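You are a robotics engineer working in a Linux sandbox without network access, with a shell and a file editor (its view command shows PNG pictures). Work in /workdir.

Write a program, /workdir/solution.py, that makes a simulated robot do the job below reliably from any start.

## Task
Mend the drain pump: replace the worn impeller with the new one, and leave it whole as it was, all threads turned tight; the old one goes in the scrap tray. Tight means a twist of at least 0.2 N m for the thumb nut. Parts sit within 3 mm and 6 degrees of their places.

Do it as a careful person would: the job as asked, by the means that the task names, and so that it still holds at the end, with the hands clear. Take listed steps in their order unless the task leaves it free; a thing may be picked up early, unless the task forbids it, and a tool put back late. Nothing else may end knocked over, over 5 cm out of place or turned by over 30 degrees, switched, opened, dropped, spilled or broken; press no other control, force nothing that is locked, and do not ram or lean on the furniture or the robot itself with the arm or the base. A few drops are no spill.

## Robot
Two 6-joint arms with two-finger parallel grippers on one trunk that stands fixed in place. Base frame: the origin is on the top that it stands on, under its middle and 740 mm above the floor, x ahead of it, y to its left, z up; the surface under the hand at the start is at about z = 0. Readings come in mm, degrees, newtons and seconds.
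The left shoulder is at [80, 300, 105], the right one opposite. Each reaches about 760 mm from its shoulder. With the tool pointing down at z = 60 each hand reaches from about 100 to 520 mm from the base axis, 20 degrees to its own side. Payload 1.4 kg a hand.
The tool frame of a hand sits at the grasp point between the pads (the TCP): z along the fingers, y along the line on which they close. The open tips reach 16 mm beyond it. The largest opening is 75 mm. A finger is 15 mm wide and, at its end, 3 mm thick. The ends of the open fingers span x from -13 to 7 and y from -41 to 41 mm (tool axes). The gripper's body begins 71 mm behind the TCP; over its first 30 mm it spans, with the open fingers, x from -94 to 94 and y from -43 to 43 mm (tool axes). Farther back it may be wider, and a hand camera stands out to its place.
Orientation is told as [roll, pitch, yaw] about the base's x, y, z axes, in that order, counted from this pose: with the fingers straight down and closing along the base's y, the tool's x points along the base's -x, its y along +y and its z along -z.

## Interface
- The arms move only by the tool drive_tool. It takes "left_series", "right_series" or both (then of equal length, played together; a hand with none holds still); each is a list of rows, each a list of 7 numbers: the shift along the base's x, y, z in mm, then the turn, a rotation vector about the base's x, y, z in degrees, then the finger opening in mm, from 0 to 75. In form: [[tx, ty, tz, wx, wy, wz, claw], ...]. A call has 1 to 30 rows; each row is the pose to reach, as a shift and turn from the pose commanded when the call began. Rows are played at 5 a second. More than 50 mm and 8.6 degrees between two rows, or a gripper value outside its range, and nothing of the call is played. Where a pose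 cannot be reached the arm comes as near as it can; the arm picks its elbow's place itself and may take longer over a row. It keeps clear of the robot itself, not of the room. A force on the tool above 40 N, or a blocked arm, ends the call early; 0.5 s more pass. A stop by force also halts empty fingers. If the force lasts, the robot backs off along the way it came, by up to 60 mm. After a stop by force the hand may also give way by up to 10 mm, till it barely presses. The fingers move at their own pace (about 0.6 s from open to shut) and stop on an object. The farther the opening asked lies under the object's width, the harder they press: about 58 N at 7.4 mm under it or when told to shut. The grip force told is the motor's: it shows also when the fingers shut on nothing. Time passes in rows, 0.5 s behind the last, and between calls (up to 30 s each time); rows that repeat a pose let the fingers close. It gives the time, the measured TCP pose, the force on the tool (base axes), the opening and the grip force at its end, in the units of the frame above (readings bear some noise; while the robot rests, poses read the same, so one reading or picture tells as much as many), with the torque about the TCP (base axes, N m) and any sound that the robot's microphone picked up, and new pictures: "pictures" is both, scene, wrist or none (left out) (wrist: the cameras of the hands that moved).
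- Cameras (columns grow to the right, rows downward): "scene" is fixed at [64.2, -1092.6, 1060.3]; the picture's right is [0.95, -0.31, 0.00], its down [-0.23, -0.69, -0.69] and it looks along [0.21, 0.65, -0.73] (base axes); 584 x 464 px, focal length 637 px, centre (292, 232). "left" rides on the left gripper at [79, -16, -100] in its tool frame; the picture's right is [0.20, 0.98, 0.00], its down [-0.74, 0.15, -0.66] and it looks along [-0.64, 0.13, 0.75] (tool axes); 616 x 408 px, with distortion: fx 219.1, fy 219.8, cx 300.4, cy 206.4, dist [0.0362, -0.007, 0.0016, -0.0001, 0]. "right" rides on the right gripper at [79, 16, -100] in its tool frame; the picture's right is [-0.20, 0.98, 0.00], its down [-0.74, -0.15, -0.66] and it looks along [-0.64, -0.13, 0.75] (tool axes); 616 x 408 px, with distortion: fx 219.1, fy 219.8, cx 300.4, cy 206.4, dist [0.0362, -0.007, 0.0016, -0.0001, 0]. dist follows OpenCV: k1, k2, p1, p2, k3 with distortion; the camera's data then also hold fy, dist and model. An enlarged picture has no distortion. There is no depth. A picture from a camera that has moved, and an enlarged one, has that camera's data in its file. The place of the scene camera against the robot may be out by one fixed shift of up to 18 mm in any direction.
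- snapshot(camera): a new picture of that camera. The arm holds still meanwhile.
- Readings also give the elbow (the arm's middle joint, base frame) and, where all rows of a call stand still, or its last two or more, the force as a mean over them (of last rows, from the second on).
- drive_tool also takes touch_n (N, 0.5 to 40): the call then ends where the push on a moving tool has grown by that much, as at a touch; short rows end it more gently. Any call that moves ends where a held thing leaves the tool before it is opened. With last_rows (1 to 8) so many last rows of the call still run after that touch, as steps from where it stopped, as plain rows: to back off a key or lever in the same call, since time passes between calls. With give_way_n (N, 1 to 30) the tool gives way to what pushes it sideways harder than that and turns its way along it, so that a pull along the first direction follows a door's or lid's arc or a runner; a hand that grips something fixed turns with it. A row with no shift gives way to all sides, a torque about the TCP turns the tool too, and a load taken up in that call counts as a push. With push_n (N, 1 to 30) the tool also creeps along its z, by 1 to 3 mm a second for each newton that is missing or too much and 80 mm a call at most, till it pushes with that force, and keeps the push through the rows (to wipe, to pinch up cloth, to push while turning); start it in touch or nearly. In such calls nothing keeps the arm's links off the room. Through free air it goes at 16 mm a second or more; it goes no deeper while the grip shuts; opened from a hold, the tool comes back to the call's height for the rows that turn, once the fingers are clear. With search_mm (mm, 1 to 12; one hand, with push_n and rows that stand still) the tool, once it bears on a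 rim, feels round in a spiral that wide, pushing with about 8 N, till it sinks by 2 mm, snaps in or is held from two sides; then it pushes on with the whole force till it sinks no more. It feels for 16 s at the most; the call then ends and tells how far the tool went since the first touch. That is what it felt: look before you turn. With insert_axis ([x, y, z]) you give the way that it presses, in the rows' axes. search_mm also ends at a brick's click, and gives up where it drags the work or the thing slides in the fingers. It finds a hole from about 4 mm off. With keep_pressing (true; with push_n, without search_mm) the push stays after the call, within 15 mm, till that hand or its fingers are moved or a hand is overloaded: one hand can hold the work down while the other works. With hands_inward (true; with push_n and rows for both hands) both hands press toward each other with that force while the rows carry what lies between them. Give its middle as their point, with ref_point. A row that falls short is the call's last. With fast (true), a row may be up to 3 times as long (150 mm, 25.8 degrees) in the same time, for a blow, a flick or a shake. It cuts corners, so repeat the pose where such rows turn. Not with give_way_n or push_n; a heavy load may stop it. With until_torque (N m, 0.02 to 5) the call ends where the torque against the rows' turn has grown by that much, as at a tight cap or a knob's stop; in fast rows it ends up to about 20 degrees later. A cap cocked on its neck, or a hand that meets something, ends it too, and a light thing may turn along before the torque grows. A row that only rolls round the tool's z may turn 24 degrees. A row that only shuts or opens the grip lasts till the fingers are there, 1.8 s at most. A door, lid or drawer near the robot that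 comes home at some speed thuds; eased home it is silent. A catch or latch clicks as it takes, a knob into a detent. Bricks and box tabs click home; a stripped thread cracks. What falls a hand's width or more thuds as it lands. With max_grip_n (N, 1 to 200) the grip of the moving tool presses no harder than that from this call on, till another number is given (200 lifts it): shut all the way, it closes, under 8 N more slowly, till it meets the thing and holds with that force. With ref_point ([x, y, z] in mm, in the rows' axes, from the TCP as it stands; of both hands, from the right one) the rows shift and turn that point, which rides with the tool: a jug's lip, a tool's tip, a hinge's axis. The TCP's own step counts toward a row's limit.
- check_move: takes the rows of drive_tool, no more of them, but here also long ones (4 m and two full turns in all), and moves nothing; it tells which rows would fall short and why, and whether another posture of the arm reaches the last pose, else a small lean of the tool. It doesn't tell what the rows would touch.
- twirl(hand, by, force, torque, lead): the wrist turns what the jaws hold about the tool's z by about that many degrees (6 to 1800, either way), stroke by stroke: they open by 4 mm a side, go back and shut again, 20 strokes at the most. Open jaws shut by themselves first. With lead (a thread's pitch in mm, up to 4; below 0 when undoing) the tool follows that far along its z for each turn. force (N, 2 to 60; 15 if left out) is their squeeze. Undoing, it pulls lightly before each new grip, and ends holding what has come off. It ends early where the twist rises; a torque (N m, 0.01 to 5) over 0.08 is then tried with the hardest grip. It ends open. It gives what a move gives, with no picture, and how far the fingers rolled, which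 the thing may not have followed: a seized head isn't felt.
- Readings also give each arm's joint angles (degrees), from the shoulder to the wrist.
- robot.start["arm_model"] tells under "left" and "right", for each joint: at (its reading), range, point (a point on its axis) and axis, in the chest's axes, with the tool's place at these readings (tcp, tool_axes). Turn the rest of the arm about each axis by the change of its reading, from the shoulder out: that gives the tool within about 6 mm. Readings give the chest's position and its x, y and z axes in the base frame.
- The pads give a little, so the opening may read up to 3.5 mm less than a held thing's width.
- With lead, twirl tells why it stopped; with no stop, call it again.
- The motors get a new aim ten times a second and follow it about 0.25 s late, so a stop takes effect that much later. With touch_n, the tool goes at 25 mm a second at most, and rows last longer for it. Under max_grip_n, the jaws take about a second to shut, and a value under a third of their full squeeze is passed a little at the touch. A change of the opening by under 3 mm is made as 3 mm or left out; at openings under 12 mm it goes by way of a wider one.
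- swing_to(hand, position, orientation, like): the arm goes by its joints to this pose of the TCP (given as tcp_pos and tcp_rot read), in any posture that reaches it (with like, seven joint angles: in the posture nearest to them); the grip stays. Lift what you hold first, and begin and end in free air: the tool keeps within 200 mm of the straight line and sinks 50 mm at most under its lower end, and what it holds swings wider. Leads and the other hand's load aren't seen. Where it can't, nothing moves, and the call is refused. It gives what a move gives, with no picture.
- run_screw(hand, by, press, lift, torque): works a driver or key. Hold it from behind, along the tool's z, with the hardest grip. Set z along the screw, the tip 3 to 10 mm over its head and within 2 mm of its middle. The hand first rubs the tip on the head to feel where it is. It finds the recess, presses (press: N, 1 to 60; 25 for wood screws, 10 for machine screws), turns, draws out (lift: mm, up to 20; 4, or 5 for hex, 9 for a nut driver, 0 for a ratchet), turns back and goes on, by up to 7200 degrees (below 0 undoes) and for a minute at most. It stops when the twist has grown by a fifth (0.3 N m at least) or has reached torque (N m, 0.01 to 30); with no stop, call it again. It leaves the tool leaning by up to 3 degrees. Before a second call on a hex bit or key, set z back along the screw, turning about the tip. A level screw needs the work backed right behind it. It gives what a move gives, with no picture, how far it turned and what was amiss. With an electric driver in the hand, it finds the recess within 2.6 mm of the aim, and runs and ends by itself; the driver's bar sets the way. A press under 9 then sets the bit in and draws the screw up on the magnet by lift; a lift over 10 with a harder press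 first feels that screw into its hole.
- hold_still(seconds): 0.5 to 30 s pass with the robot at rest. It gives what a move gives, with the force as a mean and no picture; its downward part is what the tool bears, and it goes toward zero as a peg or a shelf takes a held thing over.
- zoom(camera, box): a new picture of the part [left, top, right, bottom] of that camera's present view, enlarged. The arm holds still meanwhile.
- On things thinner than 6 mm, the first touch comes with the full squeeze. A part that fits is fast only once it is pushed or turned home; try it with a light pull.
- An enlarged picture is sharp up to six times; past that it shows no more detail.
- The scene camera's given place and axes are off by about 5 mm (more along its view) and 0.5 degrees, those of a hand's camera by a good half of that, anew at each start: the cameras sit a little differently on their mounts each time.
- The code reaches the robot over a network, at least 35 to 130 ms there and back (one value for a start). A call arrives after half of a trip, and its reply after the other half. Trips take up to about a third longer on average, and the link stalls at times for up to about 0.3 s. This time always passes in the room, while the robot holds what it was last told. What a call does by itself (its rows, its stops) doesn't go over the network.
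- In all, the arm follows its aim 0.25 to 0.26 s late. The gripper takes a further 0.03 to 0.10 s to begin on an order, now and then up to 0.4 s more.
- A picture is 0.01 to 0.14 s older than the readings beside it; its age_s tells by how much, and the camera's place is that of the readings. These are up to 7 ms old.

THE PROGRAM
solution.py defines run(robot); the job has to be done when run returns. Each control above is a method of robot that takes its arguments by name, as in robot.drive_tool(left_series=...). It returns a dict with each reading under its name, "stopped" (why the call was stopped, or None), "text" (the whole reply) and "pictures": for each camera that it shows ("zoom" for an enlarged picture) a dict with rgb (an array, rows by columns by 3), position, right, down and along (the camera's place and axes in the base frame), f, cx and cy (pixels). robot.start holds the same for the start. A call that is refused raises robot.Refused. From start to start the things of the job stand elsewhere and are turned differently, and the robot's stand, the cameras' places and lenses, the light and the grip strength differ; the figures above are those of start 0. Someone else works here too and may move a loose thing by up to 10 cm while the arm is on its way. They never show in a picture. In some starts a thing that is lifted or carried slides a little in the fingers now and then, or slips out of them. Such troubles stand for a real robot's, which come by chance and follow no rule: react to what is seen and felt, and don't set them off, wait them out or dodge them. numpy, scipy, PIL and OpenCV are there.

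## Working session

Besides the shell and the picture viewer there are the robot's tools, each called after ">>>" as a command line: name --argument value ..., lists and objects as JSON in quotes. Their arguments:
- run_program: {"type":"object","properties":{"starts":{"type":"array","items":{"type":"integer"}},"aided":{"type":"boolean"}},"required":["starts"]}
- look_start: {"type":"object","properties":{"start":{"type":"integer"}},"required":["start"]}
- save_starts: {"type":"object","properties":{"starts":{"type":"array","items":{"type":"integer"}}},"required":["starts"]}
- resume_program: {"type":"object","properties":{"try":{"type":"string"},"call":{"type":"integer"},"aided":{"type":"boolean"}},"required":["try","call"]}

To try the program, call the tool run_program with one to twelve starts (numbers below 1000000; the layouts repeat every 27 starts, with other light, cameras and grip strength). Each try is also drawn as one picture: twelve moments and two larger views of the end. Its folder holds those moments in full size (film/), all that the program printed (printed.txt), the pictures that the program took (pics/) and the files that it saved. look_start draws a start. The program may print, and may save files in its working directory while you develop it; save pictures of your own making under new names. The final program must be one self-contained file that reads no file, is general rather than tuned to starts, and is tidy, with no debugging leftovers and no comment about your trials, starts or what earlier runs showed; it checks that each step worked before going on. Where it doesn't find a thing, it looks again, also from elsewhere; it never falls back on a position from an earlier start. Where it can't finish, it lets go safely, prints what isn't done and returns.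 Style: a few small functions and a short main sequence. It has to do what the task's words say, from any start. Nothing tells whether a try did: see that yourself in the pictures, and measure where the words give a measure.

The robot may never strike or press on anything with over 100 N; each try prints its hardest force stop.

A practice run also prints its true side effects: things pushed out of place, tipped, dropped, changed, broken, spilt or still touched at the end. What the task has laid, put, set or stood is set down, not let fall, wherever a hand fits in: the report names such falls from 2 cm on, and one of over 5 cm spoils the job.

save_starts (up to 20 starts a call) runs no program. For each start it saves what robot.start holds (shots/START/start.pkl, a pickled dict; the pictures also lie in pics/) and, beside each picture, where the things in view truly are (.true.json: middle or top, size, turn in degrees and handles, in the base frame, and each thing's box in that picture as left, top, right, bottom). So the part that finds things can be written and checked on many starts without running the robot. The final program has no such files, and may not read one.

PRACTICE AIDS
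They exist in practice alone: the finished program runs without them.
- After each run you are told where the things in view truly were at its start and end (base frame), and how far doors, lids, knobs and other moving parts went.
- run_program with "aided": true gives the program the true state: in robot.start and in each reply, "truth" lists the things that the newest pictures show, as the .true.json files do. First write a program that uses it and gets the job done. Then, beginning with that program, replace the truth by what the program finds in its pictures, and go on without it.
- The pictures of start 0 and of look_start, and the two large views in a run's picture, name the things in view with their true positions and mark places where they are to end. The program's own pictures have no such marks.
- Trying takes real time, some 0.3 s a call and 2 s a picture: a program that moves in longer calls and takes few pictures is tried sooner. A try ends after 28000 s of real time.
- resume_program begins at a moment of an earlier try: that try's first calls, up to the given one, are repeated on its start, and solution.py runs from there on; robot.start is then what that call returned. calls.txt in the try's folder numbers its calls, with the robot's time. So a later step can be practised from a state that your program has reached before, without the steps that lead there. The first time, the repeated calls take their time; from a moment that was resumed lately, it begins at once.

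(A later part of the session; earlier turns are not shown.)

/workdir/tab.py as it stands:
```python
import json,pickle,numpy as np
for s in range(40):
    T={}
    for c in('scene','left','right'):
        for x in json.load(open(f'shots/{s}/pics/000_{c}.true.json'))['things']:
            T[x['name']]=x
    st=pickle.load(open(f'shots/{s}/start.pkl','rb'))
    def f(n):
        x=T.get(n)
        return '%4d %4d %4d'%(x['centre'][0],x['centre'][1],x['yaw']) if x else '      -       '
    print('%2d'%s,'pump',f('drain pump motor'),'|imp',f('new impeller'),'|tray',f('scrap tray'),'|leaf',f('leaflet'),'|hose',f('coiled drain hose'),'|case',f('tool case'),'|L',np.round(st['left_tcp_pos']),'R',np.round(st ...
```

```bash
cd /workdir && cat src/30_vision.py src/35_search.py src/40_hand.py
```

```text
# ---------------------------------------------------------------- fitting a model to a picture

class View:
    """A picture without distortion, with its camera."""

    def __init__(self, picture, correction=np.eye(4)):
        self.rgb, self.f = picture["rgb"], picture["f"]
        self.centre = np.array([picture["cx"], picture["cy"]]) - 0.5
        self.size = np.array(self.rgb.shape[1::-1])
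        if "dist" in picture:
            lens, ideal = (np.array([[self.f, 0, self.centre[0]], [0, fy, self.centre[1]], [0, 0, 1]])
                           for fy in (picture["fy"], self.f))
            self.rgb = cv2.undistort(self.rgb, lens, np.array(picture["dist"]), None, ideal)
        axes = np.array([picture["right"], picture["down"], picture["along"]]).T
        self.camera = pose(picture["position"], Rotation.from_matrix(axes).as_matrix()) @ correction
        r, g, b = cv2.split(cv2.GaussianBlur(self.rgb.astype(np.float32), (0, 0), 0.8))
        looks = np.dstack([np.log((r + g + b) / 3 + 10), (g - b) / (g + b + 20), (r - g) / (r + g + 20)])
        self.looks = (looks * LOOK_WEIGHT).astype(np.float32)

    def pixel(self, points):
        local = apply(inv(self.camera), points)
        return local[..., :2] / np.maximum(local[..., 2:], 1) * self.f + self.centre

    def ray(self, pixels):
        flat = (np.asarray(pixels, float) - self.centre) / self.f
        return np.concatenate([flat, np.ones_like(flat[..., :1])], -1) @ self.camera[:3, :3].T

    def shows(self, pixels, border=4):
        return ((pixels > border) & (pixels < self.size - 1 - border)).all(-1)


def first_hit(solids, eye, rays):
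    """Index of the solid that each ray meets first (or -1), and how far along the ray."""
    depth, index = np.full(len(rays), np.inf), np.full(len(rays), -1)
    for number, solid in enumerate(solids):
        slope = rays @ solid.planes[:, :3].T + 1e-12
        reach = -(solid.planes[:, :3] @ eye + solid.planes[:, 3]) / slope
        enter = np.where(slope < 0, reach, 0).max(1)
        hit = (enter < np.where(slope > 0, reach, np.inf).min(1)) & (enter < depth)
        depth[hit], index[hit] = enter[hit], number
    return index, depth


def silhouette(view, solid, spacing=5):
    """Points along a solid's outline, with their outward normals in the picture."""
    pixels = view.pixel(solid.points)
    ring = cv2.convexHull(pixels.astype(np.float32), returnPoints=False)[:, 0]
    ring = np.append(ring, ring[0])
    sides = np.diff(pixels[ring], axis=0)
    lengths = norm(sides, axis=1)
    run = np.append(0, np.cumsum(lengths))
    stops = np.arange(spacing / 2, run[-1], max(spacing, run[-1] / 400))
    side = np.searchsorted(run, stops) - 1
    share = ((stops - run[side]) / lengths[side])[:, None]
    points = solid.points[ring[side]] * (1 - share) + solid.points[ring[side + 1]] * share
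    return points, sides[side, ::-1] * (1, -1) / lengths[side, None]


def visible_edges(view, solids, others):
    """Outline points that can be seen, their normals, and the step in looks across them."""
    outlines = [silhouette(view, solid) for solid in solids]
    owner = np.concatenate([np.full(len(points), i) for i, (points, _) in enumerate(outlines)])
    points, normals = (np.vstack(column) for column in zip(*outlines))
    shown = view.shows(view.pixel(points))
    points, normals, owner = points[shown], normals[shown], owner[shown]
    scene = solids + others
    inner, outer, beyond = (
        first_hit(scene, place_of(view.camera), view.ray(view.pixel(points) + offset * normals))[0]
        for offset in (-0.7, 1.5, 4))
    looks = np.array([LOOKS[solid.look] for solid in scene] + [LOOKS["bench"]])
    steps = looks[outer] - looks[owner]
    at_finger = np.array([solid.look == "finger" for solid in scene] + [False])[outer]
    keep = ((inner == owner) & (norm(steps, axis=1) > 0.15) & ~at_finger
            & (looks[beyond] == looks[outer]).all(1))
    return points[keep], normals[keep], steps[keep]


def edge_response(view, pixels, normals, steps, reach):
    """How much of the expected step the picture has at each offset along each normal."""
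    offsets = np.arange(-reach - 3, reach + 4)[None, :, None]
    at = (pixels[:, None] + normals[:, None] * offsets).astype(np.float32)
    looks = cv2.remap(view.looks, at[..., 0], at[..., 1], cv2.INTER_LINEAR, borderMode=cv2.BORDER_REPLICATE)
    profile = (looks * steps[:, None]).sum(2) / (steps ** 2).sum(1, keepdims=True)
    return 3.2 * gaussian_filter1d(profile, 0.8, axis=1, order=1)[:, 3:-3]


def best_shift(view, pivot, response, slopes):
    """The shift of the whole model that meets the most edges."""
    reach = response.shape[1] // 2
    sight = pivot - place_of(view.camera)
    axes = np.array([view.camera[:3, 0] * 0.8, view.camera[:3, 1] * 0.8, sight / norm(sight)])
    line = np.linspace(-1, 1, 15) * reach * norm(sight) / view.f
    shifts = np.array(list(itertools.product(line, line, line[::2]))) @ axes
    widened = cv2.dilate(response.astype(np.float32), np.ones((1, 1 + 2 * (reach // 12)), np.uint8))
    widened = np.pad(np.minimum(widened, 0.6), ((0, 0), (1, 1)))
    columns = np.rint(shifts @ slopes.T).astype(int).clip(-reach - 1, reach + 1) + reach + 1
    return shifts[widened[np.arange(len(response)), columns].mean(1).argmax()]


def nearest_edges(response, expected, width):
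    """Offset of the best edge near the expected one, and how far it can be trusted."""
    reach = response.shape[1] // 2
    offsets = np.arange(1 - reach, reach)
    middle = response[:, 1:-1]
    peaks = np.where((middle >= response[:, 2:]) & (middle > response[:, :-2]), middle.clip(0), 0)
    best = (peaks ** 0.7 * np.exp(-((offsets - expected[:, None]) / width) ** 2 / 4.5)).argmax(1)
    before, peak, after = (response[np.arange(len(best)), best + i] for i in range(3))
    fraction = (before - after) / np.minimum(2 * (before - 2 * peak + after), -1e-6)
    return offsets[best] + fraction.clip(-0.5, 0.5), np.clip(2 * peak, 0, 1) * (peak > 0.12)


def fit(view, model, guess, others=(), slack=(5, 2, 2)):
    """Pose of a model in a view, and the share of its outline that lies on edges there.

    `slack` tells how far the guess may be off in place, tilt and yaw; `others` may hide the model.
    """
    pivot = apply(guess, np.mean([solid.points.mean(0) for solid in model], 0))
    doubt = np.diag(1.0 / np.repeat(slack, (3, 2, 1)) ** 2)
    widest = min(1.6 * slack[0] * view.f / norm(pivot - place_of(view.camera)), 90)
    total = np.zeros(6)

    def moved(change):
        return pose(change[:3]) @ swung(guess, pivot, change[3:])

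    for reach in [int(r) for r in (widest, widest / 2.5, widest / 6) if r > 7] + [6, 4, 3]:
        points, normals, steps = visible_edges(view, placed(moved(total), model), list(others))
        if len(points) < 15:
            return guess, 0.0
        pixels, local = view.pixel(points), apply(inv(moved(total)), points)
        slopes = np.array([((view.pixel(apply(moved(total + 0.01 * axis), local)) - pixels) * normals).sum(1)
                           for axis in np.eye(6)]).T / 0.01
        response = edge_response(view, pixels, normals, steps, reach)
        change = np.zeros(6)
        if reach > 7:
            change[:3] = best_shift(view, pivot + total[:3], response, slopes[:, :3])
        for width in (max(reach / 5, 2), max(reach / 10, 1.5), 1.5):
            offsets, trust = nearest_edges(response, slopes @ change, width)
            for _ in range(4):
                weights = 0.2 * trust / (1 + (2 * (offsets - slopes @ change) / width) ** 2) ** 2
                change = np.linalg.solve(slopes.T @ (slopes * weights[:, None]) + doubt,
                                         slopes.T @ (weights * offsets) - doubt @ total)
        total = total + change
    tolerance = max(1.5, 0.35 * view.f / norm(pivot - place_of(view.camera)))
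    agree = (abs(offsets - slopes @ change) < tolerance) & (trust > 0.3)
    mark(view, apply(moved(total), local), agree)  # dev
    return moved(total), agree.mean()


# ---------------------------------------------------------------- searching the bench

CELL = 5.0
CELLS = np.stack(np.meshgrid(np.arange(-50, 900, CELL), np.arange(-800, 800, CELL), 0.0, indexing="ij"), -1)[:, :, 0]


def on_cells(view, image, height=0.0, outside=0.0):
    """An image of the view, laid out on the level plane at a height."""
    at = view.pixel(CELLS + UP * height).astype(np.float32)
    return cv2.remap(image, at[..., 0], at[..., 1], cv2.INTER_LINEAR, borderValue=(outside,) * 3)


def bench_look(view):
    """The colour of the bench: the commonest bluish one in front of the robot."""
    ahead = (abs(CELLS - (360, 0, 0)) < (260, 620, 1)).all(-1) & view.shows(view.pixel(CELLS))
    looks = on_cells(view, view.looks)[ahead]
    if len(looks) < 100:
        return np.full(3, 99.0)
    warmth = looks[:, 1:].sum(1)
    typical = np.median(looks[warmth <= np.percentile(warmth, 25)], 0)
    for _ in range(3):
        distance = norm((looks - typical) * (0.3, 1, 1), axis=1)
        typical = np.median(looks[distance <= max(0.13, distance.min())], 0)
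    return typical


def likeness(view, bench, name):
    """For each pixel, from 0 to 1, how much it looks like a material."""
    spread = np.append(0.4, 0.055 + 0.3 * abs(LOOKS[name][1:]))
    return np.exp(-0.5 * (((view.looks - bench - LOOKS[name]) / spread) ** 2).sum(2)).astype(np.float32)


def top_view(model):
    """Some points on top of a model and on the bench round it, by material."""
    low, high = (bound(np.vstack([solid.points for solid in model]), 0) for bound in (np.min, np.max))
    margin = 12 + 0.04 * norm(high - low)
    eye = UP * 1e5
    rays = np.random.default_rng(0).uniform(low - margin, high + margin, (1500, 3)) * (1, 1, 0) - eye
    index, depth = first_hit(model, eye, rays)
    points = eye + rays * np.minimum(depth, 1)[:, None]
    names = np.array([solid.look for solid in model] + ["bench"])[index]
    return {name: points[names == name][:24] for name in sorted(set(names)) if (names == name).sum() > 20}


def search(view, model, yaws):
    """For each cell: how well the model's colours match when it stands there, and at which yaw."""
    bench, samples, edge = bench_look(view), top_view(model), 60
    levels = {}
    for name, points in samples.items():
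        image = likeness(view, bench, name)
        for level in set(np.rint(points[:, 2] / CELL)):
            levels[name, level] = np.pad(on_cells(view, image, level * CELL), edge)
    rows, columns = CELLS.shape[:2]
    scores = np.ones((len(yaws), rows, columns), np.float32)
    for score, yaw in zip(scores, yaws):
        for name, points in samples.items():
            steps = np.rint(apply(upright(yaw=yaw), points) / CELL).astype(int) + (edge, edge, 0)
            score *= sum(levels[name, k][i:i + rows, j:j + columns] for i, j, k in steps) / len(steps) + 0.02
    return scores.max(0) ** (1 / len(samples)), np.array(yaws)[scores.argmax(0)]


# ---------------------------------------------------------------- a hand and its camera

STICTION = np.array([0.28, 0.6, 0.55, 0.4, 0.42, 0.38])  # degrees that a joint trails its command


class Hand:
    """One arm. `aim` is the pose last commanded, `tool` the pose last read."""

    def __init__(self, robot, side):
        self.robot, self.side, self.reply = robot, side, robot.start
        self.aim, self.claw = self.tool, 75.0
        self.lens = View(robot.start["pictures"][side])
        self.mount, self.correction = inv(self.tool) @ self.lens.camera, np.eye(4)
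        self.calibrated, self.sag = False, np.zeros(6)

    def read(self, name):
        return np.array(self.reply[f"{self.side}_{name}"], float)

    @property
    def tool(self):
        rotation = Rotation.from_euler("xyz", self.read("tcp_rot"), degrees=True).as_matrix()
        return pose(self.read("tcp_pos"), rotation @ DOWN)

    @property
    def gap(self):
        return float(self.read("finger_gap"))

    @property
    def grips(self):
        return bool(self.read("gripper_force") > 6)

    def play(self, poses, claws=None, **options):
        """Drive through poses, one a row; tells why the call stopped early, if it did."""
        claws = np.broadcast_to(self.claw if claws is None else claws, len(poses))
        rows, last = [], np.zeros(3)
        for target, claw in zip(poses, claws):
            short = turn_between(self.aim, target)
            last = min((short, short * (1 - 360 / max(norm(short), 1))), key=lambda way: norm(way - last))
            rows.append([float(v) for v in (*(place_of(target) - place_of(self.aim)), *last, claw)])
        self.reply = self.robot.drive_tool(**{f"{self.side}_series": rows}, **options)
        self.claw, stopped = claws[-1], self.reply["stopped"]
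        self.aim = self.tool if stopped or "out of reach" in self.reply["text"] else poses[-1]
        trace(self, len(rows), options)  # dev
        return stopped

    def way_to(self, target, step=30.0):
        """Poses along the straight way to a target, about `step` mm apart."""
        rows = 1 + int(max(norm(place_of(target) - place_of(self.aim)) / step,
                           norm(turn_between(self.aim, target)) / 8))
        rows = min(rows, 25)
        return [between(self.aim, target, (i + 1) / rows) for i in range(rows)]

    def glide(self, target, claw=None, step=30.0, **options):
        return self.play(self.way_to(target, step), claw, **options)

    def set_claw(self, claw):
        return self.play([self.aim], claw)

    def reach(self, goal):
        """Come down onto a pose with every joint on a known side of its friction, and learn the lag."""
        wanted = joint_angles(self.side, goal)
        descent = wanted - joint_angles(self.side, raised(goal, 8))
        way = np.where(descent < -0.6, -1, 1)
        final = wanted + way * STICTION + self.sag
        run_up = way * np.maximum(abs(descent), (1.2, 1.6, 1.5, 1.5, 1.5, 1.5))
        path = [arm_frames(self.side, final - share * run_up)[-1] for share in (1, 1, 0.7, 0.45, 0.25, 0.1, 0)]
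        if not self.play(self.way_to(path[0])[:-1] + path):
            self.sag = np.clip(self.sag + 0.7 * (wanted - joint_angles(self.side, self.tool)), -2, 2)

    def miss(self, goal):
        """How far the pads are from where `goal` puts them (mm, degrees)."""
        return norm(apply(goal, GRIP) - apply(self.tool, GRIP)), norm(turn_between(self.tool, goal))

    def body(self):
        return placed(self.tool, fingers(self.gap + 1.2 * self.grips) + PALM)

    def look(self, point, radius):
        """An enlarged picture of a ball round a point."""
        self.lens.camera = self.tool @ self.mount @ self.correction
        size = self.lens.size
        depth = max(apply(inv(self.lens.camera), point)[2], 40)
        half = size * np.clip(radius * self.lens.f / depth / size[1], 1 / 12, 1 / 2)
        middle = np.clip(self.lens.pixel(point), half, size - half)
        box = [int(round(v)) for v in (*(middle - half), *(middle + half))]
        reply = self.robot.zoom(camera=self.side, box=box)
        seen_truth(reply)  # dev
        return View(reply["pictures"]["zoom"], self.correction)

    def calibrate(self):
        """Learn from the open fingertips how the camera sits on its mount."""
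        view = self.look(place_of(self.tool), 40)
        seen, quality = fit(view, fingers(self.gap), self.tool, placed(self.tool, PALM), (5, 0.2, 0.2))
        note("calibrate", self.side, place_of(inv(self.tool) @ seen), quality)  # dev
        if quality > 0.8:
            self.correction = self.correction @ inv(view.camera) @ self.tool @ inv(seen) @ view.camera
            self.calibrated = True
```

```bash
cd /workdir && cat dev/devtools.py dev/lib.py dev/data.py dev/mont.py && python3 tab.py
```

```text
# ---- dev tools
import pickle, time
from PIL import Image
np.set_printoptions(precision=1, suppress=True, linewidth=220)
DEV = dict(n=0, view=None, truth=[], t0=time.time())
def note(*x):
    with open('log.txt', 'a') as f:
        print(*[round(float(v), 2) if isinstance(v, (float, np.floating)) else v for v in x], file=f)
def mark(view, points, agree):
    if DEV['view'] is not view:
        DEV['view'] = view; DEV['n'] += 1; DEV['im'] = view.rgb.copy()
    for u, g in zip(view.pixel(points), agree):
        cv2.circle(DEV['im'], (int(round(u[0])), int(round(u[1]))), 1, (0, 255, 0) if g else (255, 0, 255), -1)
    Image.fromarray(DEV['im']).save('fit%03d.jpg' % DEV['n'], quality=85)
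def seen_truth(reply):
    DEV['truth'] = reply.get('truth', [])
def true(*names):
    return [(*[int(v) for v in x['centre']], int(x['yaw']), x['tilt']) for x in DEV['truth'] if x['name'] in names]
def trace(h, n, options):
    extra = ' | '.join(l for l in h.reply['text'].split('\n') if not l.startswith(('clock', 'left_', 'right_', 'chest', 'right joints allow', 'left joints allow')))
    note('    .', h.reply['clock'], h.side[0], n, h.read('tcp_pos'), 'lag', place_of(h.tool) - place_of(h.aim), 'F', h.read('force'), 'T', (h.read('ft_torque') * 100).astype(int), 'gap', h.gap, float(h.read('gripper_force')), options or '', extra)
def euler(T): return Rotation.from_matrix(T[:3, :3]).as_euler('xyz', degrees=True)
def dump_hand(h): return dict(side=h.side, aim=h.aim, claw=h.claw, mount=h.mount, correction=h.correction, pic=dict(rgb=h.lens.rgb, f=h.lens.f, cx=h.lens.centre[0] + .5, cy=h.lens.centre[1] + .5, position=(0, 0, 0), right=(1, 0, 0), down=(0, 1, 0), along=(0, 0, 1)))
def load_hand(robot, d):
    h = Hand.__new__(Hand); h.sag = np.zeros(6); h.__dict__.update(d); h.robot = robot; h.reply = robot.start; h.lens = View(d['pic']); h.calibrated = True; return h
# offline helpers: exec(open('dev/lib.py').read())
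import glob,json,sys,os
sys.path.insert(0,'/workdir/dev')
for _f in sorted(glob.glob('/workdir/src/*.py'))+['/workdir/dev/devtools.py']: exec(compile(open(_f).read(),_f,'exec'))
from mont import mont
from scipy.optimize import least_squares
def note(*x): print(*[round(float(v), 2) if isinstance(v, (float, np.floating)) else v for v in x])
def mark(view,points,agree):
    im=getattr(view,'im',None)
    if im is None: im=view.im=view.rgb.copy()
    for u,g in zip(view.pixel(points),agree): cv2.circle(im,(int(round(u[0])),int(round(u[1]))),1,(0,255,0) if g else (255,0,255),-1)
def load(f):
    p=json.load(open(f.replace('.png','.json'))); p['rgb']=np.array(Image.open(f).convert('RGB')); return p
def bundle(views,build,D,free,rounds=4,slack=(12,4),cols=3):
    """views: [View, guess, others]"""
    for it in range(rounds):
        m=build(D); data=[]
        for v in views:
            v[0].im=None
            T,q=fit(v[0],m,v[1],v[2],slack if it==0 else (2,1)); v[1]=T
            if it in (0,rounds-1): print(place_of(T),euler(T),round(q,2))
            sol=placed(T,m); pts,nor,st=visible_edges(v[0],sol,list(v[2])); px=v[0].pixel(pts)
            off,tr=nearest_edges(edge_response(v[0],px,nor,st,10),np.zeros(len(pts)),4 if it<rounds-2 else 2)
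            # reference: nearest hull edge of owner
            refs=[]
            cand=[]
            for i,s in enumerate(sol):
                ring=cv2.convexHull(v[0].pixel(s.points).astype(np.float32),returnPoints=False)[:,0]
                cand+=[(i,a,b) for a,b in zip(ring,np.roll(ring,-1))]
            A=np.array([sol[i].points[a] for i,a,b in cand]);B=np.array([sol[i].points[b] for i,a,b in cand])
            for p in pts:
                t=(((p-A)*(B-A)).sum(1)/(((B-A)**2).sum(1)+1e-9)).clip(0,1); k=norm(A+(B-A)*t[:,None]-p,axis=1).argmin(); refs.append((*cand[k],t[k]))
            data.append((refs,px+nor*off[:,None],nor,tr))
        cache={}
        def res(x):
            key=tuple(x[:len(free)])
            if key not in cache:
                m=build({**D,**dict(zip(free,x))}); cache[key]=[np.array([m[i].points[a]*(1-t)+m[i].points[b]*t for i,a,b,t in d[0]]) for d in data]
            out=[]
            for j,(v,(refs,tg,nor,tr)) in enumerate(zip(views,data)):
                c=x[len(free)+6*j:][:6]; T=pose(c[:3])@swung(v[1],apply(v[1],np.mean(cache[key][j],0)),c[3:])
                out.append(((v[0].pixel(apply(T,cache[key][j]))-tg)*nor).sum(1)*tr)
            return np.concatenate(out+[(x[:len(free)]-[D[k] for k in free])*.5])
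        if free:
            s=least_squares(res,np.r_[[D[k] for k in free],np.zeros(6*len(views))],loss='cauchy',f_scale=1.,max_nfev=8,x_scale=1.)
            D.update(zip(free,s.x)); print({k:round(float(D[k]),2) for k in free})
    mont([v[0].im for v in views],cols=cols)
def look_at(view,u,v,r=3): return (view.looks[v-r:v+r+1,u-r:u+r+1].mean((0,1))/LOOK_WEIGHT).round(2).tolist()
def cases():
    """yield name, [(camera, View)], truth dict"""
    for s in range(40):
        st=pickle.load(open(f'shots/{s}/start.pkl','rb')); T={}
        for c in('scene','left','right'):
            for x in json.load(open(f'shots/{s}/pics/000_{c}.true.json'))['things']: T[x['name']]=x
        pics=list(st['pictures'].items())
        f=f'runs/023_start{s}/survey.pkl'
        if os.path.exists(f):
            p,tr,_=pickle.load(open(f,'rb')); pics+=p[3:6]; T.update({x['name']:x for x in tr})
        if 'scrap tray' not in T and 'pump scrap' in T: T['scrap tray']=dict(centre=T['pump scrap']['top'],yaw=T['pump scrap']['yaw'])
        yield s,[(c,View(p)) for c,p in pics],{k:upright(*x['centre'][:2],0,x['yaw']) for k,x in T.items() if 'centre' in x}
WHOLE=MOTOR+STAND+placed(upright(z=70),COVER)+repeated([raised(S,90) for S in STUDS],NUT)
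MODELS={'drain pump motor':WHOLE,'new impeller':impeller('white'),'scrap tray':TRAY,'leaflet':LEAFLET}
import sys,glob
from PIL import Image
def mont(fs,out='/tmp/m.png',cols=3,scale=1.0):
    ims=[Image.open(f) if isinstance(f,str) else Image.fromarray(f) for f in fs]
    w=int(max(i.width for i in ims)*scale);h=int(max(i.height for i in ims)*scale)
    cols=min(cols,len(ims))
    im=Image.new('RGB',(w*cols,h*((len(ims)+cols-1)//cols)))
    for k,i in enumerate(ims):
        if scale!=1: i=i.resize((int(i.width*scale),int(i.height*scale)),Image.LANCZOS)
        im.paste(i,(w*(k%cols),h*(k//cols)))
    im.save(out)
if __name__=='__main__':
    mont(sys.argv[1:])
 0 pump  253 -267  -95 |imp  254 -454 -139 |tray  424 -205  -88 |leaf  663 -375  -76 |hose  460  260  -90 |case       -        |L [396. 295. 113.] R [ 398. -296.  119.] 
 1 pump  290 -362  -47 |imp  466 -344 -158 |tray       -        |leaf       -        |hose  460  210  -90 |case  470 -830   -2 |L [396. 295. 112.] R [ 188. -625.  117.] 
 2 pump  216 -115  -18 |imp  479 -357 -171 |tray  430  -73  -22 |leaf  676 -241  -90 |hose  460  310  -90 |case  470 -730   -2 |L [397. 294. 108.] R [ 399. -295.  119.] 
 3 pump  387 -258 -119 |imp  402 -433   -9 |tray  310  -64  -87 |leaf       -        |hose  410  260  -90 |case  420 -780   -2 |L [397. 295. 118.] R [ 160. -542.  124.] 
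 4 pump  215  -66  -72 |imp  215 -278  -96 |tray  402 -202  113 |leaf  681 -319  -89 |hose  460  310  -90 |case  470 -730   -2 |L [397. 295. 114.] R [ 396. -296.  120.] 
 5 pump  456 -314 -106 |imp  245 -280   28 |tray  395  -99 -111 |leaf       -        |hose  460  210  -90 |case  470 -830   -2 |L [396. 295. 114.] R [ 188. -629.  118.] 
 6 pump  455 -342  -77 |imp  282 -441   29 |tray       -        |leaf       -        |hose  460  210  -90 |case  470 -830   -2 |L [397. 295. 113.] R [ 185. -624.  121.] 
 7 pump  379 -368 -144 |imp  382 -564  -25 |tray  285 -120 -104 |leaf       -        |hose  460  210  -90 |case  470 -830   -2 |L [398. 294. 114.] R [ 164. -542.  127.] 
 8 pump  290 -397 -130 |imp  457 -404   27 |tray  344 -122  -88 |leaf       -        |hose  410  210  -90 |case  420 -830   -2 |L [398. 295. 113.] R [ 188. -629.  123.] 
 9 pump  210  -64  -57 |imp  433   -3  -50 |tray  379  191 -116 |leaf  630 -126  -79 |hose  410  460  -90 |case  420 -580   -2 |L [396. 296. 113.] R [ 397. -296.  120.] 
10 pump  302  135   21 |imp  458  190  178 |tray  224  -88  -29 |leaf  379  359   -2 |hose       -        |case       -        |L [388. 220. 124.] R [ 398. -296.  126.] 
11 pump  389 -287  -89 |imp  415 -478  -22 |tray  365  -61  -81 |leaf  708 -359  -94 |hose  460  210  -90 |case       -        |L [395. 295. 120.] R [ 398. -290.  122.] {'worn impeller'}
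12 pump  240  -88  -55 |imp  366 -333  -79 |tray  475  -25  -69 |leaf  692 -130  -96 |hose  460  410  -90 |case  470 -630   -2 |L [398. 295. 118.] R [ 398. -295.  128.] 
13 pump  202   23 -162 |imp  167 -186  140 |tray  425  126 -120 |leaf  425 -332 -126 |hose  686  247 -135 |case  -42 -495  -47 |L [393. 295. 119.] R [ 307. -296.  125.] 
14 pump  368 -318 -118 |imp  419 -577  163 |tray  307 -112 -121 |leaf       -        |hose  460  210  -90 |case  470 -830   -2 |L [399. 295. 108.] R [ 161. -539.  125.] 
15 pump  211 -102  -82 |imp  243 -465 -163 |tray  387 -217  -20 |leaf  600 -229  -86 |hose  360  310  -90 |case  370 -730   -2 |L [392. 296. 117.] R [ 394. -295.  123.] {'worn impeller'}
16 pump  234  -61   17 |imp  458  137  107 |tray  302  163   19 |leaf  382  382    2 |hose       -        |case       -        |L [394. 295. 115.] R [ 397. -295.  119.] 
17 pump  329 -281  -96 |imp  310 -444  -39 |tray  397  -58  -94 |leaf  622 -405 -102 |hose  460  210  -90 |case       -        |L [397. 294. 118.] R [ 385. -221.  125.] 
18 pump  238 -155  -87 |imp  360 -432  119 |tray  441 -242  107 |leaf  672 -241  -90 |hose  410  310  -90 |case  420 -730   -2 |L [398. 295. 122.] R [ 399. -296.  126.] 
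19 pump  345 -144 -149 |imp  300   79  113 |tray  567   34   97 |leaf  352 -363 -179 |hose       -        |case       -        |L [397. 295. 115.] R [ 393. -217.  121.] {'worn impeller'}
20 pump  316 -333 -137 |imp  333 -496   73 |tray  341  -94  -59 |leaf  670 -339  -79 |hose  460  210  -90 |case       -        |L [398. 295. 114.] R [ 393. -295.  120.] {'worn impeller'}
21 pump  353  137   -2 |imp  342  -22  -67 |tray  160  101  -23 |leaf  458  343   -4 |hose       -        |case       -        |L [388. 221. 120.] R [ 396. -296.  126.] 
22 pump  388 -309 -100 |imp  297 -539 -131 |tray  413 -125  -82 |leaf  635 -284  -87 |hose  460  210  -90 |case       -        |L [395. 295. 118.] R [ 397. -302.  124.] {'worn impeller'}
23 pump  382 -119 -135 |imp  245  -20   56 |tray  330  144 -109 |leaf  431 -352 -135 |hose  686  247 -135 |case       -        |L [397. 295. 113.] R [ 387. -221.  120.] 
24 pump  279   35 -166 |imp  354 -143  116 |tray  560  -76 -176 |leaf  439 -342 -172 |hose       -        |case       -        |L [397. 295. 112.] R [ 387. -221.  119.] 
25 pump  386 -292  -60 |imp  188 -411  -53 |tray  361  -79 -109 |leaf       -        |hose  360  210  -90 |case  370 -830   -2 |L [398. 295. 110.] R [ 158. -540.  134.] 
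26 pump  254  -76  -62 |imp  390 -239   -2 |tray  362  199 -117 |leaf  606   85 -104 |hose  410  460  -90 |case  420 -580   -2 |L [396. 295. 113.] R [ 397. -295.  119.] 
27 pump  253 -267  -95 |imp  254 -454 -139 |tray  424 -205  -88 |leaf  663 -375  -76 |hose  460  260  -90 |case       -        |L [396. 295. 113.] R [ 398. -295.  119.] 
28 pump  290 -362  -47 |imp  466 -344 -158 |tray       -        |leaf       -        |hose  460  210  -90 |case  470 -830   -2 |L [396. 295. 113.] R [ 188. -625.  117.] 
29 pump  216 -115  -18 |imp  479 -357 -171 |tray  430  -73  -22 |leaf  676 -241  -90 |hose  460  310  -90 |case  470 -730   -2 |L [398. 294. 108.] R [ 399. -295.  119.] 
30 pump  387 -258 -119 |imp  402 -433   -9 |tray  310  -64  -87 |leaf       -        |hose  410  260  -90 |case  420 -780   -2 |L [397. 295. 118.] R [ 160. -542.  124.] 
31 pump  215  -66  -72 |imp  215 -278  -96 |tray  402 -202  113 |leaf  681 -319  -89 |hose  460  310  -90 |case  470 -730   -2 |L [397. 295. 114.] R [ 396. -296.  120.] 
32 pump  456 -315 -105 |imp  245 -280   28 |tray  395  -99 -111 |leaf       -        |hose  460  210  -90 |case  470 -830   -2 |L [396. 295. 114.] R [ 190. -628.  117.] 
33 pump  455 -342  -77 |imp  282 -441   29 |tray       -        |leaf       -        |hose  460  210  -90 |case  470 -830   -2 |L [397. 295. 113.] R [ 185. -624.  121.] 
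34 pump  379 -368 -144 |imp  382 -564  -25 |tray  285 -120 -104 |leaf       -        |hose  460  210  -90 |case  470 -830   -2 |L [398. 295. 114.] R [ 164. -542.  127.] 
35 pump  290 -397 -130 |imp  457 -404   27 |tray  344 -122  -88 |leaf       -        |hose  410  210  -90 |case  420 -830   -2 |L [398. 295. 113.] R [ 188. -629.  125.] 
36 pump  210  -64  -57 |imp  433   -3  -50 |tray  379  191 -116 |leaf  630 -126  -79 |hose  410  460  -90 |case  420 -580   -2 |L [396. 295. 113.] R [ 397. -296.  119.] 
37 pump  302  135   21 |imp  458  190  178 |tray  224  -88  -29 |leaf  379  359   -2 |hose       -        |case       -        |L [388. 219. 124.] R [ 398. -296.  126.] 
38 pump  389 -287  -89 |imp  415 -478  -22 |tray  365  -61  -81 |leaf  708 -359  -94 |hose  460  210  -90 |case       -        |L [395. 295. 120.] R [ 398. -290.  122.] {'worn impeller'}
39 pump  240  -88  -55 |imp  366 -333  -79 |tray  475  -25  -69 |leaf  692 -130  -96 |hose  460  410  -90 |case  470 -630   -2 |L [397. 295. 118.] R [ 399. -295.  128.] 
```

```bash
cd /workdir && cat dev/e16.py && echo ------- && cat dev/e15.py && echo ------ && cat dev/e12.py
```

```text
def run(robot):
    H=[Hand(robot,s) for s in('left','right')]; pics=[(k,v) for k,v in robot.start['pictures'].items()]; tools=[h.tool for h in H]; truth=list(robot.start['truth'])
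    def home(h,az): return gripping(SHOULDER[h.side]*(1,1,0)+turn(UP*az)@(205,0,220),az,12)
    def snap(c):
        r=robot.snapshot(camera=c); pics.append((c,r['pictures'][c])); truth.extend(r.get('truth',[]))
    own=[bearing(place_of(h.tool)-SHOULDER[h.side]) for h in H]
    for h,az in zip(H,own):
        h.glide(raised(h.aim,25)); h.glide(home(h,az)); snap(h.side); h.calibrate()
    snap('scene')
    for h,az,mid in zip(H,own,(-38,38)):
        h.play([home(h,x) for x in np.linspace(az,mid,int(abs(mid-az)/8)+2)[1:]]); snap(h.side); h.calibrate()
    snap('scene')
    pickle.dump((pics,truth,[dump_hand(h) for h in H]),open('survey.pkl','wb'))
-------
def run(robot):
    d,P=pickle.load(open('/workdir/runs/021_start58/state.pkl','rb')); a=load_hand(robot,d)
    c=place_of(P@STUDS[0]); a.set_claw(10)
    for k in range(24):
        T=swung(a.aim,c,P[:3,2]*-2.5); a.play([T]*4); lag=turn_between(a.aim,a.tool)[2]
        a.look(apply(a.tool,GRIP),60)
        note('an',k*2.5+2.5,'lag',lag,'Tz',float(a.read('ft_torque')[2]),a.read('force'),true('drain pump motor'),true('thumb nut')[:1],[l for l in a.reply['text'].split('\n') if 'sound' in l or 'hear' in l])
    note(a.reply['text'])
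------
def run(robot):
    d,P=pickle.load(open('/workdir/runs/014_start58/state.pkl','rb')); a=load_hand(robot,d)
    heights=[None]*3
    def pump(skip=None): return MOTOR+placed(upright(z=70),COVER)+[s for i in range(3) if i!=skip and heights[i] is not None for s in placed(raised(STUDS[i],90+heights[i]),NUT)]
    def azim(p): return bearing(np.array(p)-SHOULDER['right'])
    N=pose((337,-39,0),P[:3,:3]); az=azim(place_of(N))
    g=lambda up=0: N@gripping(UP*(13+up),az-yaw_of(N),10)
    a.glide(raised(g(),140),42); a.reach(g(30)); a.reach(g(20)); a.glide(g(50)); a.look(place_of(N),200); t=true('thumb nut')[0]; note(t); N=pose((t[0],t[1]-6,0),P[:3,:3]); az=azim(place_of(N)); a.reach(g(30))
    for k in range(3):
        N,q=fit(a.look(apply(N,UP*9),35),NUT,N,a.body(),(12,1.5)); note('nut',place_of(N),euler(N),q,apply(a.tool,GRIP)-apply(g(14),GRIP),a.sag*10)
        a.reach(g(14))
    a.glide(raised(a.aim,-14),step=7); note('at grip',apply(a.tool,GRIP)-apply(g(),GRIP)); a.set_claw(22.5); held=inv(a.tool)@N
    a.glide(raised(a.aim,145))
    i=0; S=STUDS[i]; az=azim(place_of(P@S)); start=az+100; sweep=-200
    def look():
        nonlocal P,held
        v=a.look(apply(P,place_of(S)*.6+UP*95),60)
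        P,q=fit(v,pump(i),P,a.body()+placed(a.tool@held,NUT),(8,2))
        N,q2=fit(v,NUT,a.tool@held,a.body()+placed(P,pump(i)),(2,2)); held=inv(a.tool)@N; rel=inv(P@raised(S,90))@N
        note(DEV['n'],'q',q,q2,'nut',place_of(rel),euler(rel),'held',place_of(held),held[:3,2]*57.3,a.sag*10,true('drain pump motor'),[x for x in true('thumb nut') if norm(np.array(x[:2])-place_of(N)[:2])<25])
    def goal(h,ang):
        G=P@raised(S,90+h); T=G@inv(held)
        return swung(T,place_of(G),G[:3,2]*wrapped(ang-(yaw_of(T)+180)))
    a.glide(goal(45,az)); a.glide(goal(35,start)); look()
    for k in range(4):
        a.reach(goal(16,start)); look()
    for k in range(5):
        a.glide(raised(a.aim,-3))
    look()
    top=a.aim; c=place_of(P@S)
    path=[raised(swung(top,c,P[:3,2]*an),an/360) for an in np.linspace(0,sweep,11)[1:]]
    a.play(path+path[-1:],fast=True); look()
    z=a.tool[2,3]
    a.glide(raised(a.aim,14)); note('pull',a.tool[2,3]-z); look()
    pickle.dump((dump_hand(a),P),open('state.pkl','wb'))
```

View /workdir/start0/pics/000_scene.png

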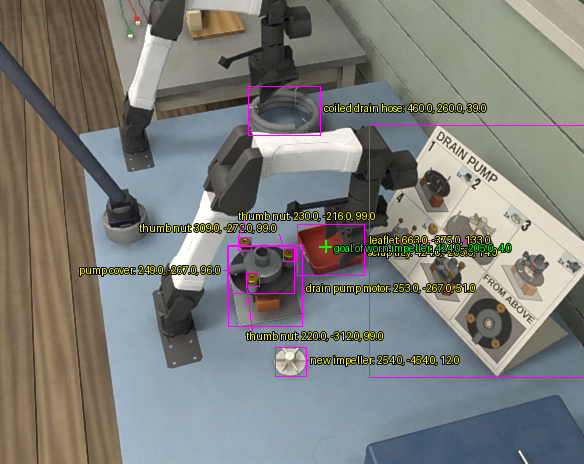

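```bash
cd /workdir && for e in e9 e10 e11 e14; do echo "---- $e"; cat dev/$e.py; done; grep -v '^    \.' runs/014_start58/log.txt | head -70
```

```text
---- e9
def run(robot):
    d,P=pickle.load(open('/workdir/runs/013_start58/state.pkl','rb')); a=load_hand(robot,d)
    heights=[None,0,0]
    def pump(skip=None): return MOTOR+placed(upright(z=70),COVER)+[s for i in range(3) if i!=skip and heights[i] is not None for s in placed(raised(STUDS[i],90+heights[i]),NUT)]
    def azim(p): return bearing(np.array(p)-SHOULDER['right'])
    def park(spot,grip_h):
        a.glide(raised(a.aim,25))
        z=apply(a.aim,GRIP)[2]
        a.glide(gripping(np.array([*spot,z]),azim([*spot,0]),10))
        a.glide(gripping(np.array([*spot,grip_h+20]),azim([*spot,0]),10))
        for k in range(7):
            a.glide(raised(a.aim,-5))
        a.look(apply(a.tool,GRIP),40)
        a.glide(raised(a.aim,a.tool[2,3]-a.aim[2,3]-2)); a.set_claw(45); a.glide(raised(a.aim,40),step=15)
        v=a.look(np.array([*spot,9]),40); N,q=fit(v,NUT,upright(*spot),a.body(),(15,3)); note('parked',place_of(N),euler(N),q,true('thumb nut'))
        a.glide(gripping(np.array([*spot,150]),azim([*spot,0]),10))
    spots=[(340,-40),(385,-60),(340,10)]
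    park(spots[0],13)
    for i in (1,2):
        S=STUDS[i]; h=0; az=bearing(place_of(P@S)-SHOULDER['right']); start=az-95; sweep=200
        goal=lambda ang,up=0: P@gripping(apply(S,UP*(103+h+up)),ang-yaw_of(P),10)
        def look():
            nonlocal P,h
            v=a.look(apply(P,place_of(S)*.6+UP*95),60)
            P,q=fit(v,pump(i),P,a.body()+placed(P@raised(S,90+h),NUT))
            N,q2=fit(v,NUT,P@raised(S,90+h),a.body()+placed(P,pump(i)),(2,.1)); rel=place_of(inv(P@raised(S,90))@N); h=rel[2]
            e=apply(P@S,UP*(103+h))-apply(a.tool,GRIP)
            note(DEV['n'],'q',q,q2,'nut',rel,'e',e,true('drain pump motor'),[x for x in true('thumb nut') if norm(np.array(x[:2])-place_of(N)[:2])<25],int(time.time()-DEV['t0']))
            return e
        a.glide(goal(az,47),40)
        a.glide(goal(start-12,35),40); a.glide(goal(start,20)); look()
        a.glide(goal(start-12)); a.glide(goal(start),38); offset=np.zeros(3)
        for k in range(26):
            e=look(); offset+=e*(.8 if k==0 else .4)
            path=[pose(offset+UP*an/360)@goal(start+an) for an in np.linspace(0,sweep,11)]
            back=[pose(offset+UP*sweep/360)@goal(start+an) for an in [*np.linspace(sweep,-10,11),0]]
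            if h<5.3:
                a.play([path[0]]+path+[path[-1]]+back,[38]+[22.5]*12+[38]*12,fast=True)
            else:
                a.play([path[0]]+path+[path[-1]],[38]+[22.5]*12,fast=True); z=a.tool[2,3]
                a.glide(raised(path[-1],9)); note('pull',a.tool[2,3]-z)
                if a.tool[2,3]-z>4.5: break
                a.play([path[-1],path[-1]]+back,[22.5]*2+[38]*12,fast=True)
            h+=sweep/360
        heights[i]=None
        park(spots[i],13)
    az=azim(place_of(P))
    a.glide(gripping(apply(P,(0,0,150)),az,10),60)
    v=a.look(apply(P,(0,0,90)),85); P,q=fit(v,pump(),P,a.body()); note(place_of(P),euler(P),q)
    a.look(apply(P@STUDS[0],(0,0,95)),15); a.look(apply(P@STUDS[1],(0,0,95)),15); a.look(apply(P@STUDS[2],(0,0,95)),15)
    pickle.dump((dump_hand(a),P),open('state.pkl','wb'))
---- e10
def run(robot):
    d,P=pickle.load(open('/workdir/runs/014_start58/state.pkl','rb')); a=load_hand(robot,d)
    def pump(): return MOTOR+placed(upright(z=70),COVER)
    def azim(p): return bearing(np.array(p)-SHOULDER['right'])
    az=azim(place_of(P))
    g=lambda up=0: P@gripping(np.array([0,0,110.+up]),az-yaw_of(P),10)
    a.glide(g(),50); a.settle(g())
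    v=a.look(apply(P,(0,0,90)),85); P,q=fit(v,pump(),P,a.body()); note(place_of(P),euler(P),q,a.miss(g()))
    a.settle(g())
    a.set_claw(28); 
    v=a.look(apply(P,(0,0,90)),85); C,q=fit(v,COVER,raised(P,70),a.body()+placed(P,MOTOR)); note(place_of(C),euler(C),q,a.miss(g()))
    for k in range(9):
        a.glide(raised(a.aim,6))
    held=inv(a.tool)
    v=a.look(apply(P,(0,0,110)),95); C,q=fit(v,COVER,raised(C,45),a.body()+placed(P,MOTOR),(10,3)); note(place_of(C),euler(C),q,true('pump cover','worn impeller'))
    spot=np.array([300,-190.]); z=apply(a.aim,GRIP)[2]; az=azim([*spot,0])
    a.glide(gripping(np.array([*spot,z]),az,10))
    a.look(apply(a.tool,GRIP),95)
    a.glide(gripping(np.array([*spot,55]),az,10))
    for k in range(6):
        a.glide(raised(a.aim,-5))
    a.glide(raised(a.aim,a.tool[2,3]-a.aim[2,3]-2)); a.set_claw(55); a.glide(raised(a.aim,40),step=15)
    v=a.look(np.array([*spot,20]),90); C,q=fit(v,COVER,upright(*spot,0,yaw_of(P)+az-azim(place_of(P))),a.body(),(15,5)); note('parked',place_of(C),euler(C),q,true('pump cover'))
    a.glide(gripping(np.array([*spot,150]),az,10),75)
    az=azim(place_of(P))
    for yaw,z,lean,back in ((az,135,10,0),(az+70,135,10,0),(az-70,135,10,0),(az,130,0,-40)):
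        a.glide(gripping(apply(P,(0,0,z))+turn(UP*az)@(-back,0,0),yaw,lean))
        a.look(apply(P,(0,0,82)),75); a.look(apply(P,(0,0,82)),38); a.look(apply(P,(0,0,92)),12); note(true('worn impeller'),DEV['truth'])
    pickle.dump((dump_hand(a),P,C),open('state.pkl','wb'))
---- e11
def run(robot):
    d,P,C=pickle.load(open('/workdir/runs/015_start58/state.pkl','rb')); a=load_hand(robot,d); a.aim=a.tool; a.claw=28
    def azim(p): return bearing(np.array(p)-SHOULDER['right'])
    def lower(step=3):
        for k in range(14):
            a.glide(raised(a.aim,-step))
            if a.tool[2,3]-a.aim[2,3]>9: break
        a.glide(raised(a.aim,a.tool[2,3]-a.aim[2,3]-2))
    spot=np.array([340,-390.]); z=apply(a.aim,GRIP)[2]; az=azim([*spot,0])
    a.glide(gripping(np.array([*spot,z]),az,10))
    a.glide(gripping(np.array([*spot,55]),az,10)); lower(); a.set_claw(55); a.glide(raised(a.aim,40),step=15)
    v=a.look(np.array([*spot,20]),90); C,q=fit(v,COVER,upright(*spot,0,yaw_of(P)+az-azim(place_of(P))),a.body(),(15,5)); note('parked',place_of(C),euler(C),q,true('pump cover'))
    a.glide(gripping(np.array([*spot,150]),az,10),40)
    az=azim(place_of(P)); W=impeller('worn')
    g=lambda up=0: P@gripping(np.array([0,0,91.+up]),az-yaw_of(P),10)
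    a.glide(g(55)); a.glide(g(20))
    for k in range(2):
        P,q=fit(a.look(apply(P,(0,0,80)),75),MOTOR+placed(upright(z=70),W),P,a.body(),(10,3)); note(place_of(P),euler(P),q,a.miss(g()))
        a.approach(g()); a.settle(g())
    a.set_claw(5)
    v=a.look(apply(P,(0,0,80)),75); I,q=fit(v,W,raised(P,70),a.body()+placed(P,MOTOR)); note(place_of(I),euler(I),q)
    held=inv(a.tool)@I; z0=a.tool[2,3]
    for k in range(16):
        a.glide(raised(a.aim,5))
        if a.tool[2,3]>z0+45: break
    v=a.look(apply(P,(0,0,100)),75); I,q=fit(v,W,a.tool@held,a.body()+placed(P,MOTOR)); note(place_of(I),euler(I),q,place_of(inv(a.tool@held)@I),true('worn impeller'))
    spot=np.array([402,-202.]); z=apply(a.aim,GRIP)[2]; az=azim([*spot,0])
    a.glide(gripping(np.array([*spot,z]),az,10)); a.look(np.array([*spot,20]),100)
    a.glide(gripping(np.array([*spot,40]),az,10)); lower(); a.set_claw(40); a.glide(raised(a.aim,40),step=15);  a.look(np.array([*spot,20]),100); note(true('worn impeller'))
    a.glide(gripping(np.array([*spot,150]),az,10),60)
    az=azim(place_of(P))
    for yaw,z,lean,back in ((az,112,10,0),(az+70,112,10,0),(az,125,0,-50)):
        a.glide(gripping(apply(P,(0,0,z))+turn(UP*az)@(-back,0,0),yaw,lean))
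        a.look(apply(P,(0,0,82)),75); a.look(apply(P,(0,0,78)),12)
    a.glide(raised(a.aim,25))
    spot=np.array([215,-278.]); az=azim([*spot,0])
    a.glide(gripping(np.array([*spot,150]),az,10))
    for yaw,z in((az,70),(az-50,40)):
        a.glide(gripping(np.array([*spot,z]),yaw,10)); a.look(np.array([*spot,10]),40)
    pickle.dump((dump_hand(a),P,C),open('state.pkl','wb'))
---- e14
def run(robot):
    d,P=pickle.load(open('/workdir/runs/019_start58/state.pkl','rb')); a=load_hand(robot,d); a.aim=a.tool
    def pump(skip=None): return MOTOR+placed(upright(z=70),COVER)
    i=0;S=STUDS[i]; h=5.5; az=bearing(place_of(P@S)-SHOULDER['right']); start=az+100; sweep=-200
    goal=lambda ang,up=0: P@gripping(apply(S,UP*(103+h+up)),ang-yaw_of(P),10)
    def look():
        nonlocal P,h
        v=a.look(apply(P,place_of(S)*.6+UP*95),60)
        P,q=fit(v,pump(i),P,a.body()+placed(P@raised(S,90+h),NUT))
        N,q2=fit(v,NUT,P@raised(S,90+h),a.body()+placed(P,pump(i)),(2,.1)); rel=place_of(inv(P@raised(S,90))@N); h=rel[2]
        e=apply(P@S,UP*(103+h))-apply(a.tool,GRIP)
        note(DEV['n'],'q',q,q2,'nut',rel,'e',e,true('drain pump motor'),[x for x in true('thumb nut') if norm(np.array(x[:2])-place_of(N)[:2])<25],int(time.time()-DEV['t0']))
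        return e
    a.set_claw(38); a.glide(goal(az)); a.glide(goal(start+10)); a.glide(goal(start),38); offset=np.zeros(3)
    for k in range(26):
        e=look(); offset+=e*(.8 if k==0 else .4)
        if h<1.0: break
        path=[pose(offset+UP*an/360)@goal(start+an) for an in np.linspace(0,sweep,11)]
        back=[pose(offset+UP*sweep/360)@goal(start+an) for an in [*np.linspace(sweep,10,11),0]]
        a.play([path[0]]+path+[path[-1]]+back,[38]+[22.5]*12+[38]*12,fast=True)
        h+=sweep/360
    for k in range(3):
        a.play([pose(offset)@goal(start)],22.5)
        for an in range(-20,-201,-20):
            a.play([pose(offset+UP*an/360)@goal(start+an+10)]+[pose(offset+UP*an/360)@goal(start+an)]*3,fast=True); lag=turn_between(a.aim,a.tool)[2]
            note('an',an,'lag',lag,'Tz',float(a.read('ft_torque')[2]))
            if lag>1.5: break
        if lag>1.5: break
        a.play([pose(offset+UP*sweep/360)@goal(start+an) for an in [sweep,*np.linspace(sweep,10,11),0]],38,fast=True); offset+=.4*look()
    look()
    pickle.dump((dump_hand(a),P),open('state.pkl','wb'))
parked [338.8 -39.4   1.8] [ 0.1  0.3 -0.1] 0.95 [(337, -33, 9, -170, 0), (174, -28, 99, -72, 0), (204, -121, 99, -72, 0)]
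2 q 0.79 0.88 nut [ 0.6 -0.1  0.3] e [  3.7  -5.2 -18. ] [(216, -66, 51, -72, 0)] [(174, -28, 99, -72, 0)] 226
3 q 0.77 0.79 nut [ 0.8 -0.1  0.2] e [ 0.  -0.5  2.1] [(216, -66, 51, -72, 0)] [(174, -28, 99, -72, 0)] 229
4 q 0.81 0.83 nut [0.7 0.  0.7] e [1.8 0.7 0.4] [(216, -66, 51, -72, 0)] [(174, -29, 100, 126, 0)] 246
5 q 0.8 0.88 nut [ 0.4 -0.   1.1] e [0.5 1.6 0.2] [(215, -66, 51, -72, 0)] [(174, -29, 100, -36, 0)] 262
6 q 0.78 0.88 nut [0.9 0.  1.9] e [-0.1  0.4  0.1] [(215, -67, 51, -72, 0)] [(173, -29, 101, 163, 0)] 280
7 q 0.77 0.86 nut [0.9 0.  2.5] e [-0.3  0.6  0.2] [(215, -67, 51, -72, 0)] [(173, -29, 101, 3, 0)] 296
8 q 0.82 0.86 nut [0.7 0.1 2.9] e [ 1.1  1.  -0.3] [(215, -67, 51, -72, 0)] [(173, -30, 102, -159, 0)] 311
9 q 0.78 0.81 nut [0.7 0.  3.5] e [ 0.1 -0.6 -0.4] [(214, -67, 51, -71, 0)] [(172, -30, 102, 36, 0)] 326
10 q 0.79 0.82 nut [ 0.6 -0.   3.9] e [ 0.9  0.6 -0.5] [(214, -67, 51, -71, 0)] [(172, -30, 103, -126, 0)] 343
11 q 0.82 0.79 nut [0.8 0.  4.6] e [-0.8 -0.3 -0.2] [(214, -67, 51, -71, 0)] [(172, -30, 103, 69, 0)] 358
12 q 0.78 0.82 nut [0.7 0.1 5.1] e [ 1.2  1.2 -0.2] [(214, -67, 51, -71, 0)] [(172, -30, 104, -91, 0)] 373
13 q 0.79 0.83 nut [0.8 0.  5.6] e [-0.9 -1.4 -0.1] [(214, -67, 51, -71, 0)] [(172, -31, 104, 108, 0)] 388
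pull 5.4
parked [383.7 -59.    1.6] [ 0.1 -0.1  0. ] 0.97 [(337, -33, 9, -170, 0), (383, -53, 9, 174, 0), (203, -122, 99, -71, 0)]
15 q 0.92 1.0 nut [0.  0.1 0.3] e [ -2.1  -1.6 -23. ] [(214, -67, 51, -71, 0)] [(203, -122, 99, -71, 0)] 437
16 q 0.83 0.81 nut [-0.1 -0.2  0.5] e [-0.8  1.1  0.4] [(214, -67, 51, -71, 0)] [(203, -122, 99, -71, 0)] 439
17 q 0.82 0.94 nut [ 0.1 -0.   0.9] e [ 2.7 -1.3  0.5] [(214, -67, 51, -71, 0)] [(203, -122, 100, 128, 0)] 450
18 q 0.83 0.87 nut [ 0.1 -0.2  1.5] e [ 0.2 -0.6  0.5] [(214, -68, 51, -71, 0)] [(203, -122, 100, -36, 0)] 463
19 q 0.84 0.86 nut [ 0.  -0.2  2. ] e [ 0.1 -0.3  0.5] [(214, -68, 51, -71, 0)] [(203, -123, 101, 166, 0)] 480
20 q 0.84 0.86 nut [ 0.1 -0.1  2.6] e [1.4 0.7 0.2] [(214, -68, 51, -71, 0)] [(203, -123, 101, 3, 0)] 497
21 q 0.84 0.89 nut [ 0.  -0.2  3.1] e [1.1 0.8 0.7] [(214, -68, 51, -71, 0)] [(203, -123, 102, -161, 0)] 513
22 q 0.85 0.88 nut [-0.  -0.3  3.8] e [ 1.5 -0.6  0.7] [(214, -68, 51, -71, 0)] [(203, -123, 102, 37, 0)] 527
23 q 0.88 0.86 nut [ 0.  -0.3  4.3] e [0.3 1.6 0.6] [(214, -68, 51, -71, 0)] [(203, -123, 103, -127, 0)] 542
24 q 0.88 0.87 nut [-0.  -0.3  4.9] e [ 0.1 -0.9  0.3] [(214, -68, 51, -72, 0)] [(202, -123, 103, 74, 0)] 556
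25 q 0.89 0.89 nut [-0.  -0.4  5.6] e [-0.3 -0.9 -0. ] [(214, -68, 51, -71, 0)] [(203, -123, 104, -87, 0)] 570
pull 0.3
26 q 0.9 0.88 nut [ 0.  -0.3  6. ] e [-0.2  0.4 -0.7] [(214, -69, 51, -71, 0)] [(203, -123, 104, 110, 0)] 589
pull 5.5
parked [336.4   9.    2.5] [-0.4  1.  -0.1] 0.88 [(337, -33, 9, -170, 0), (383, -53, 9, 174, 0), (335, 16, 9, -150, 0)]
[215.2 -78.4   0. ] [ -1.5  -1.4 -71.7] 0.91
```

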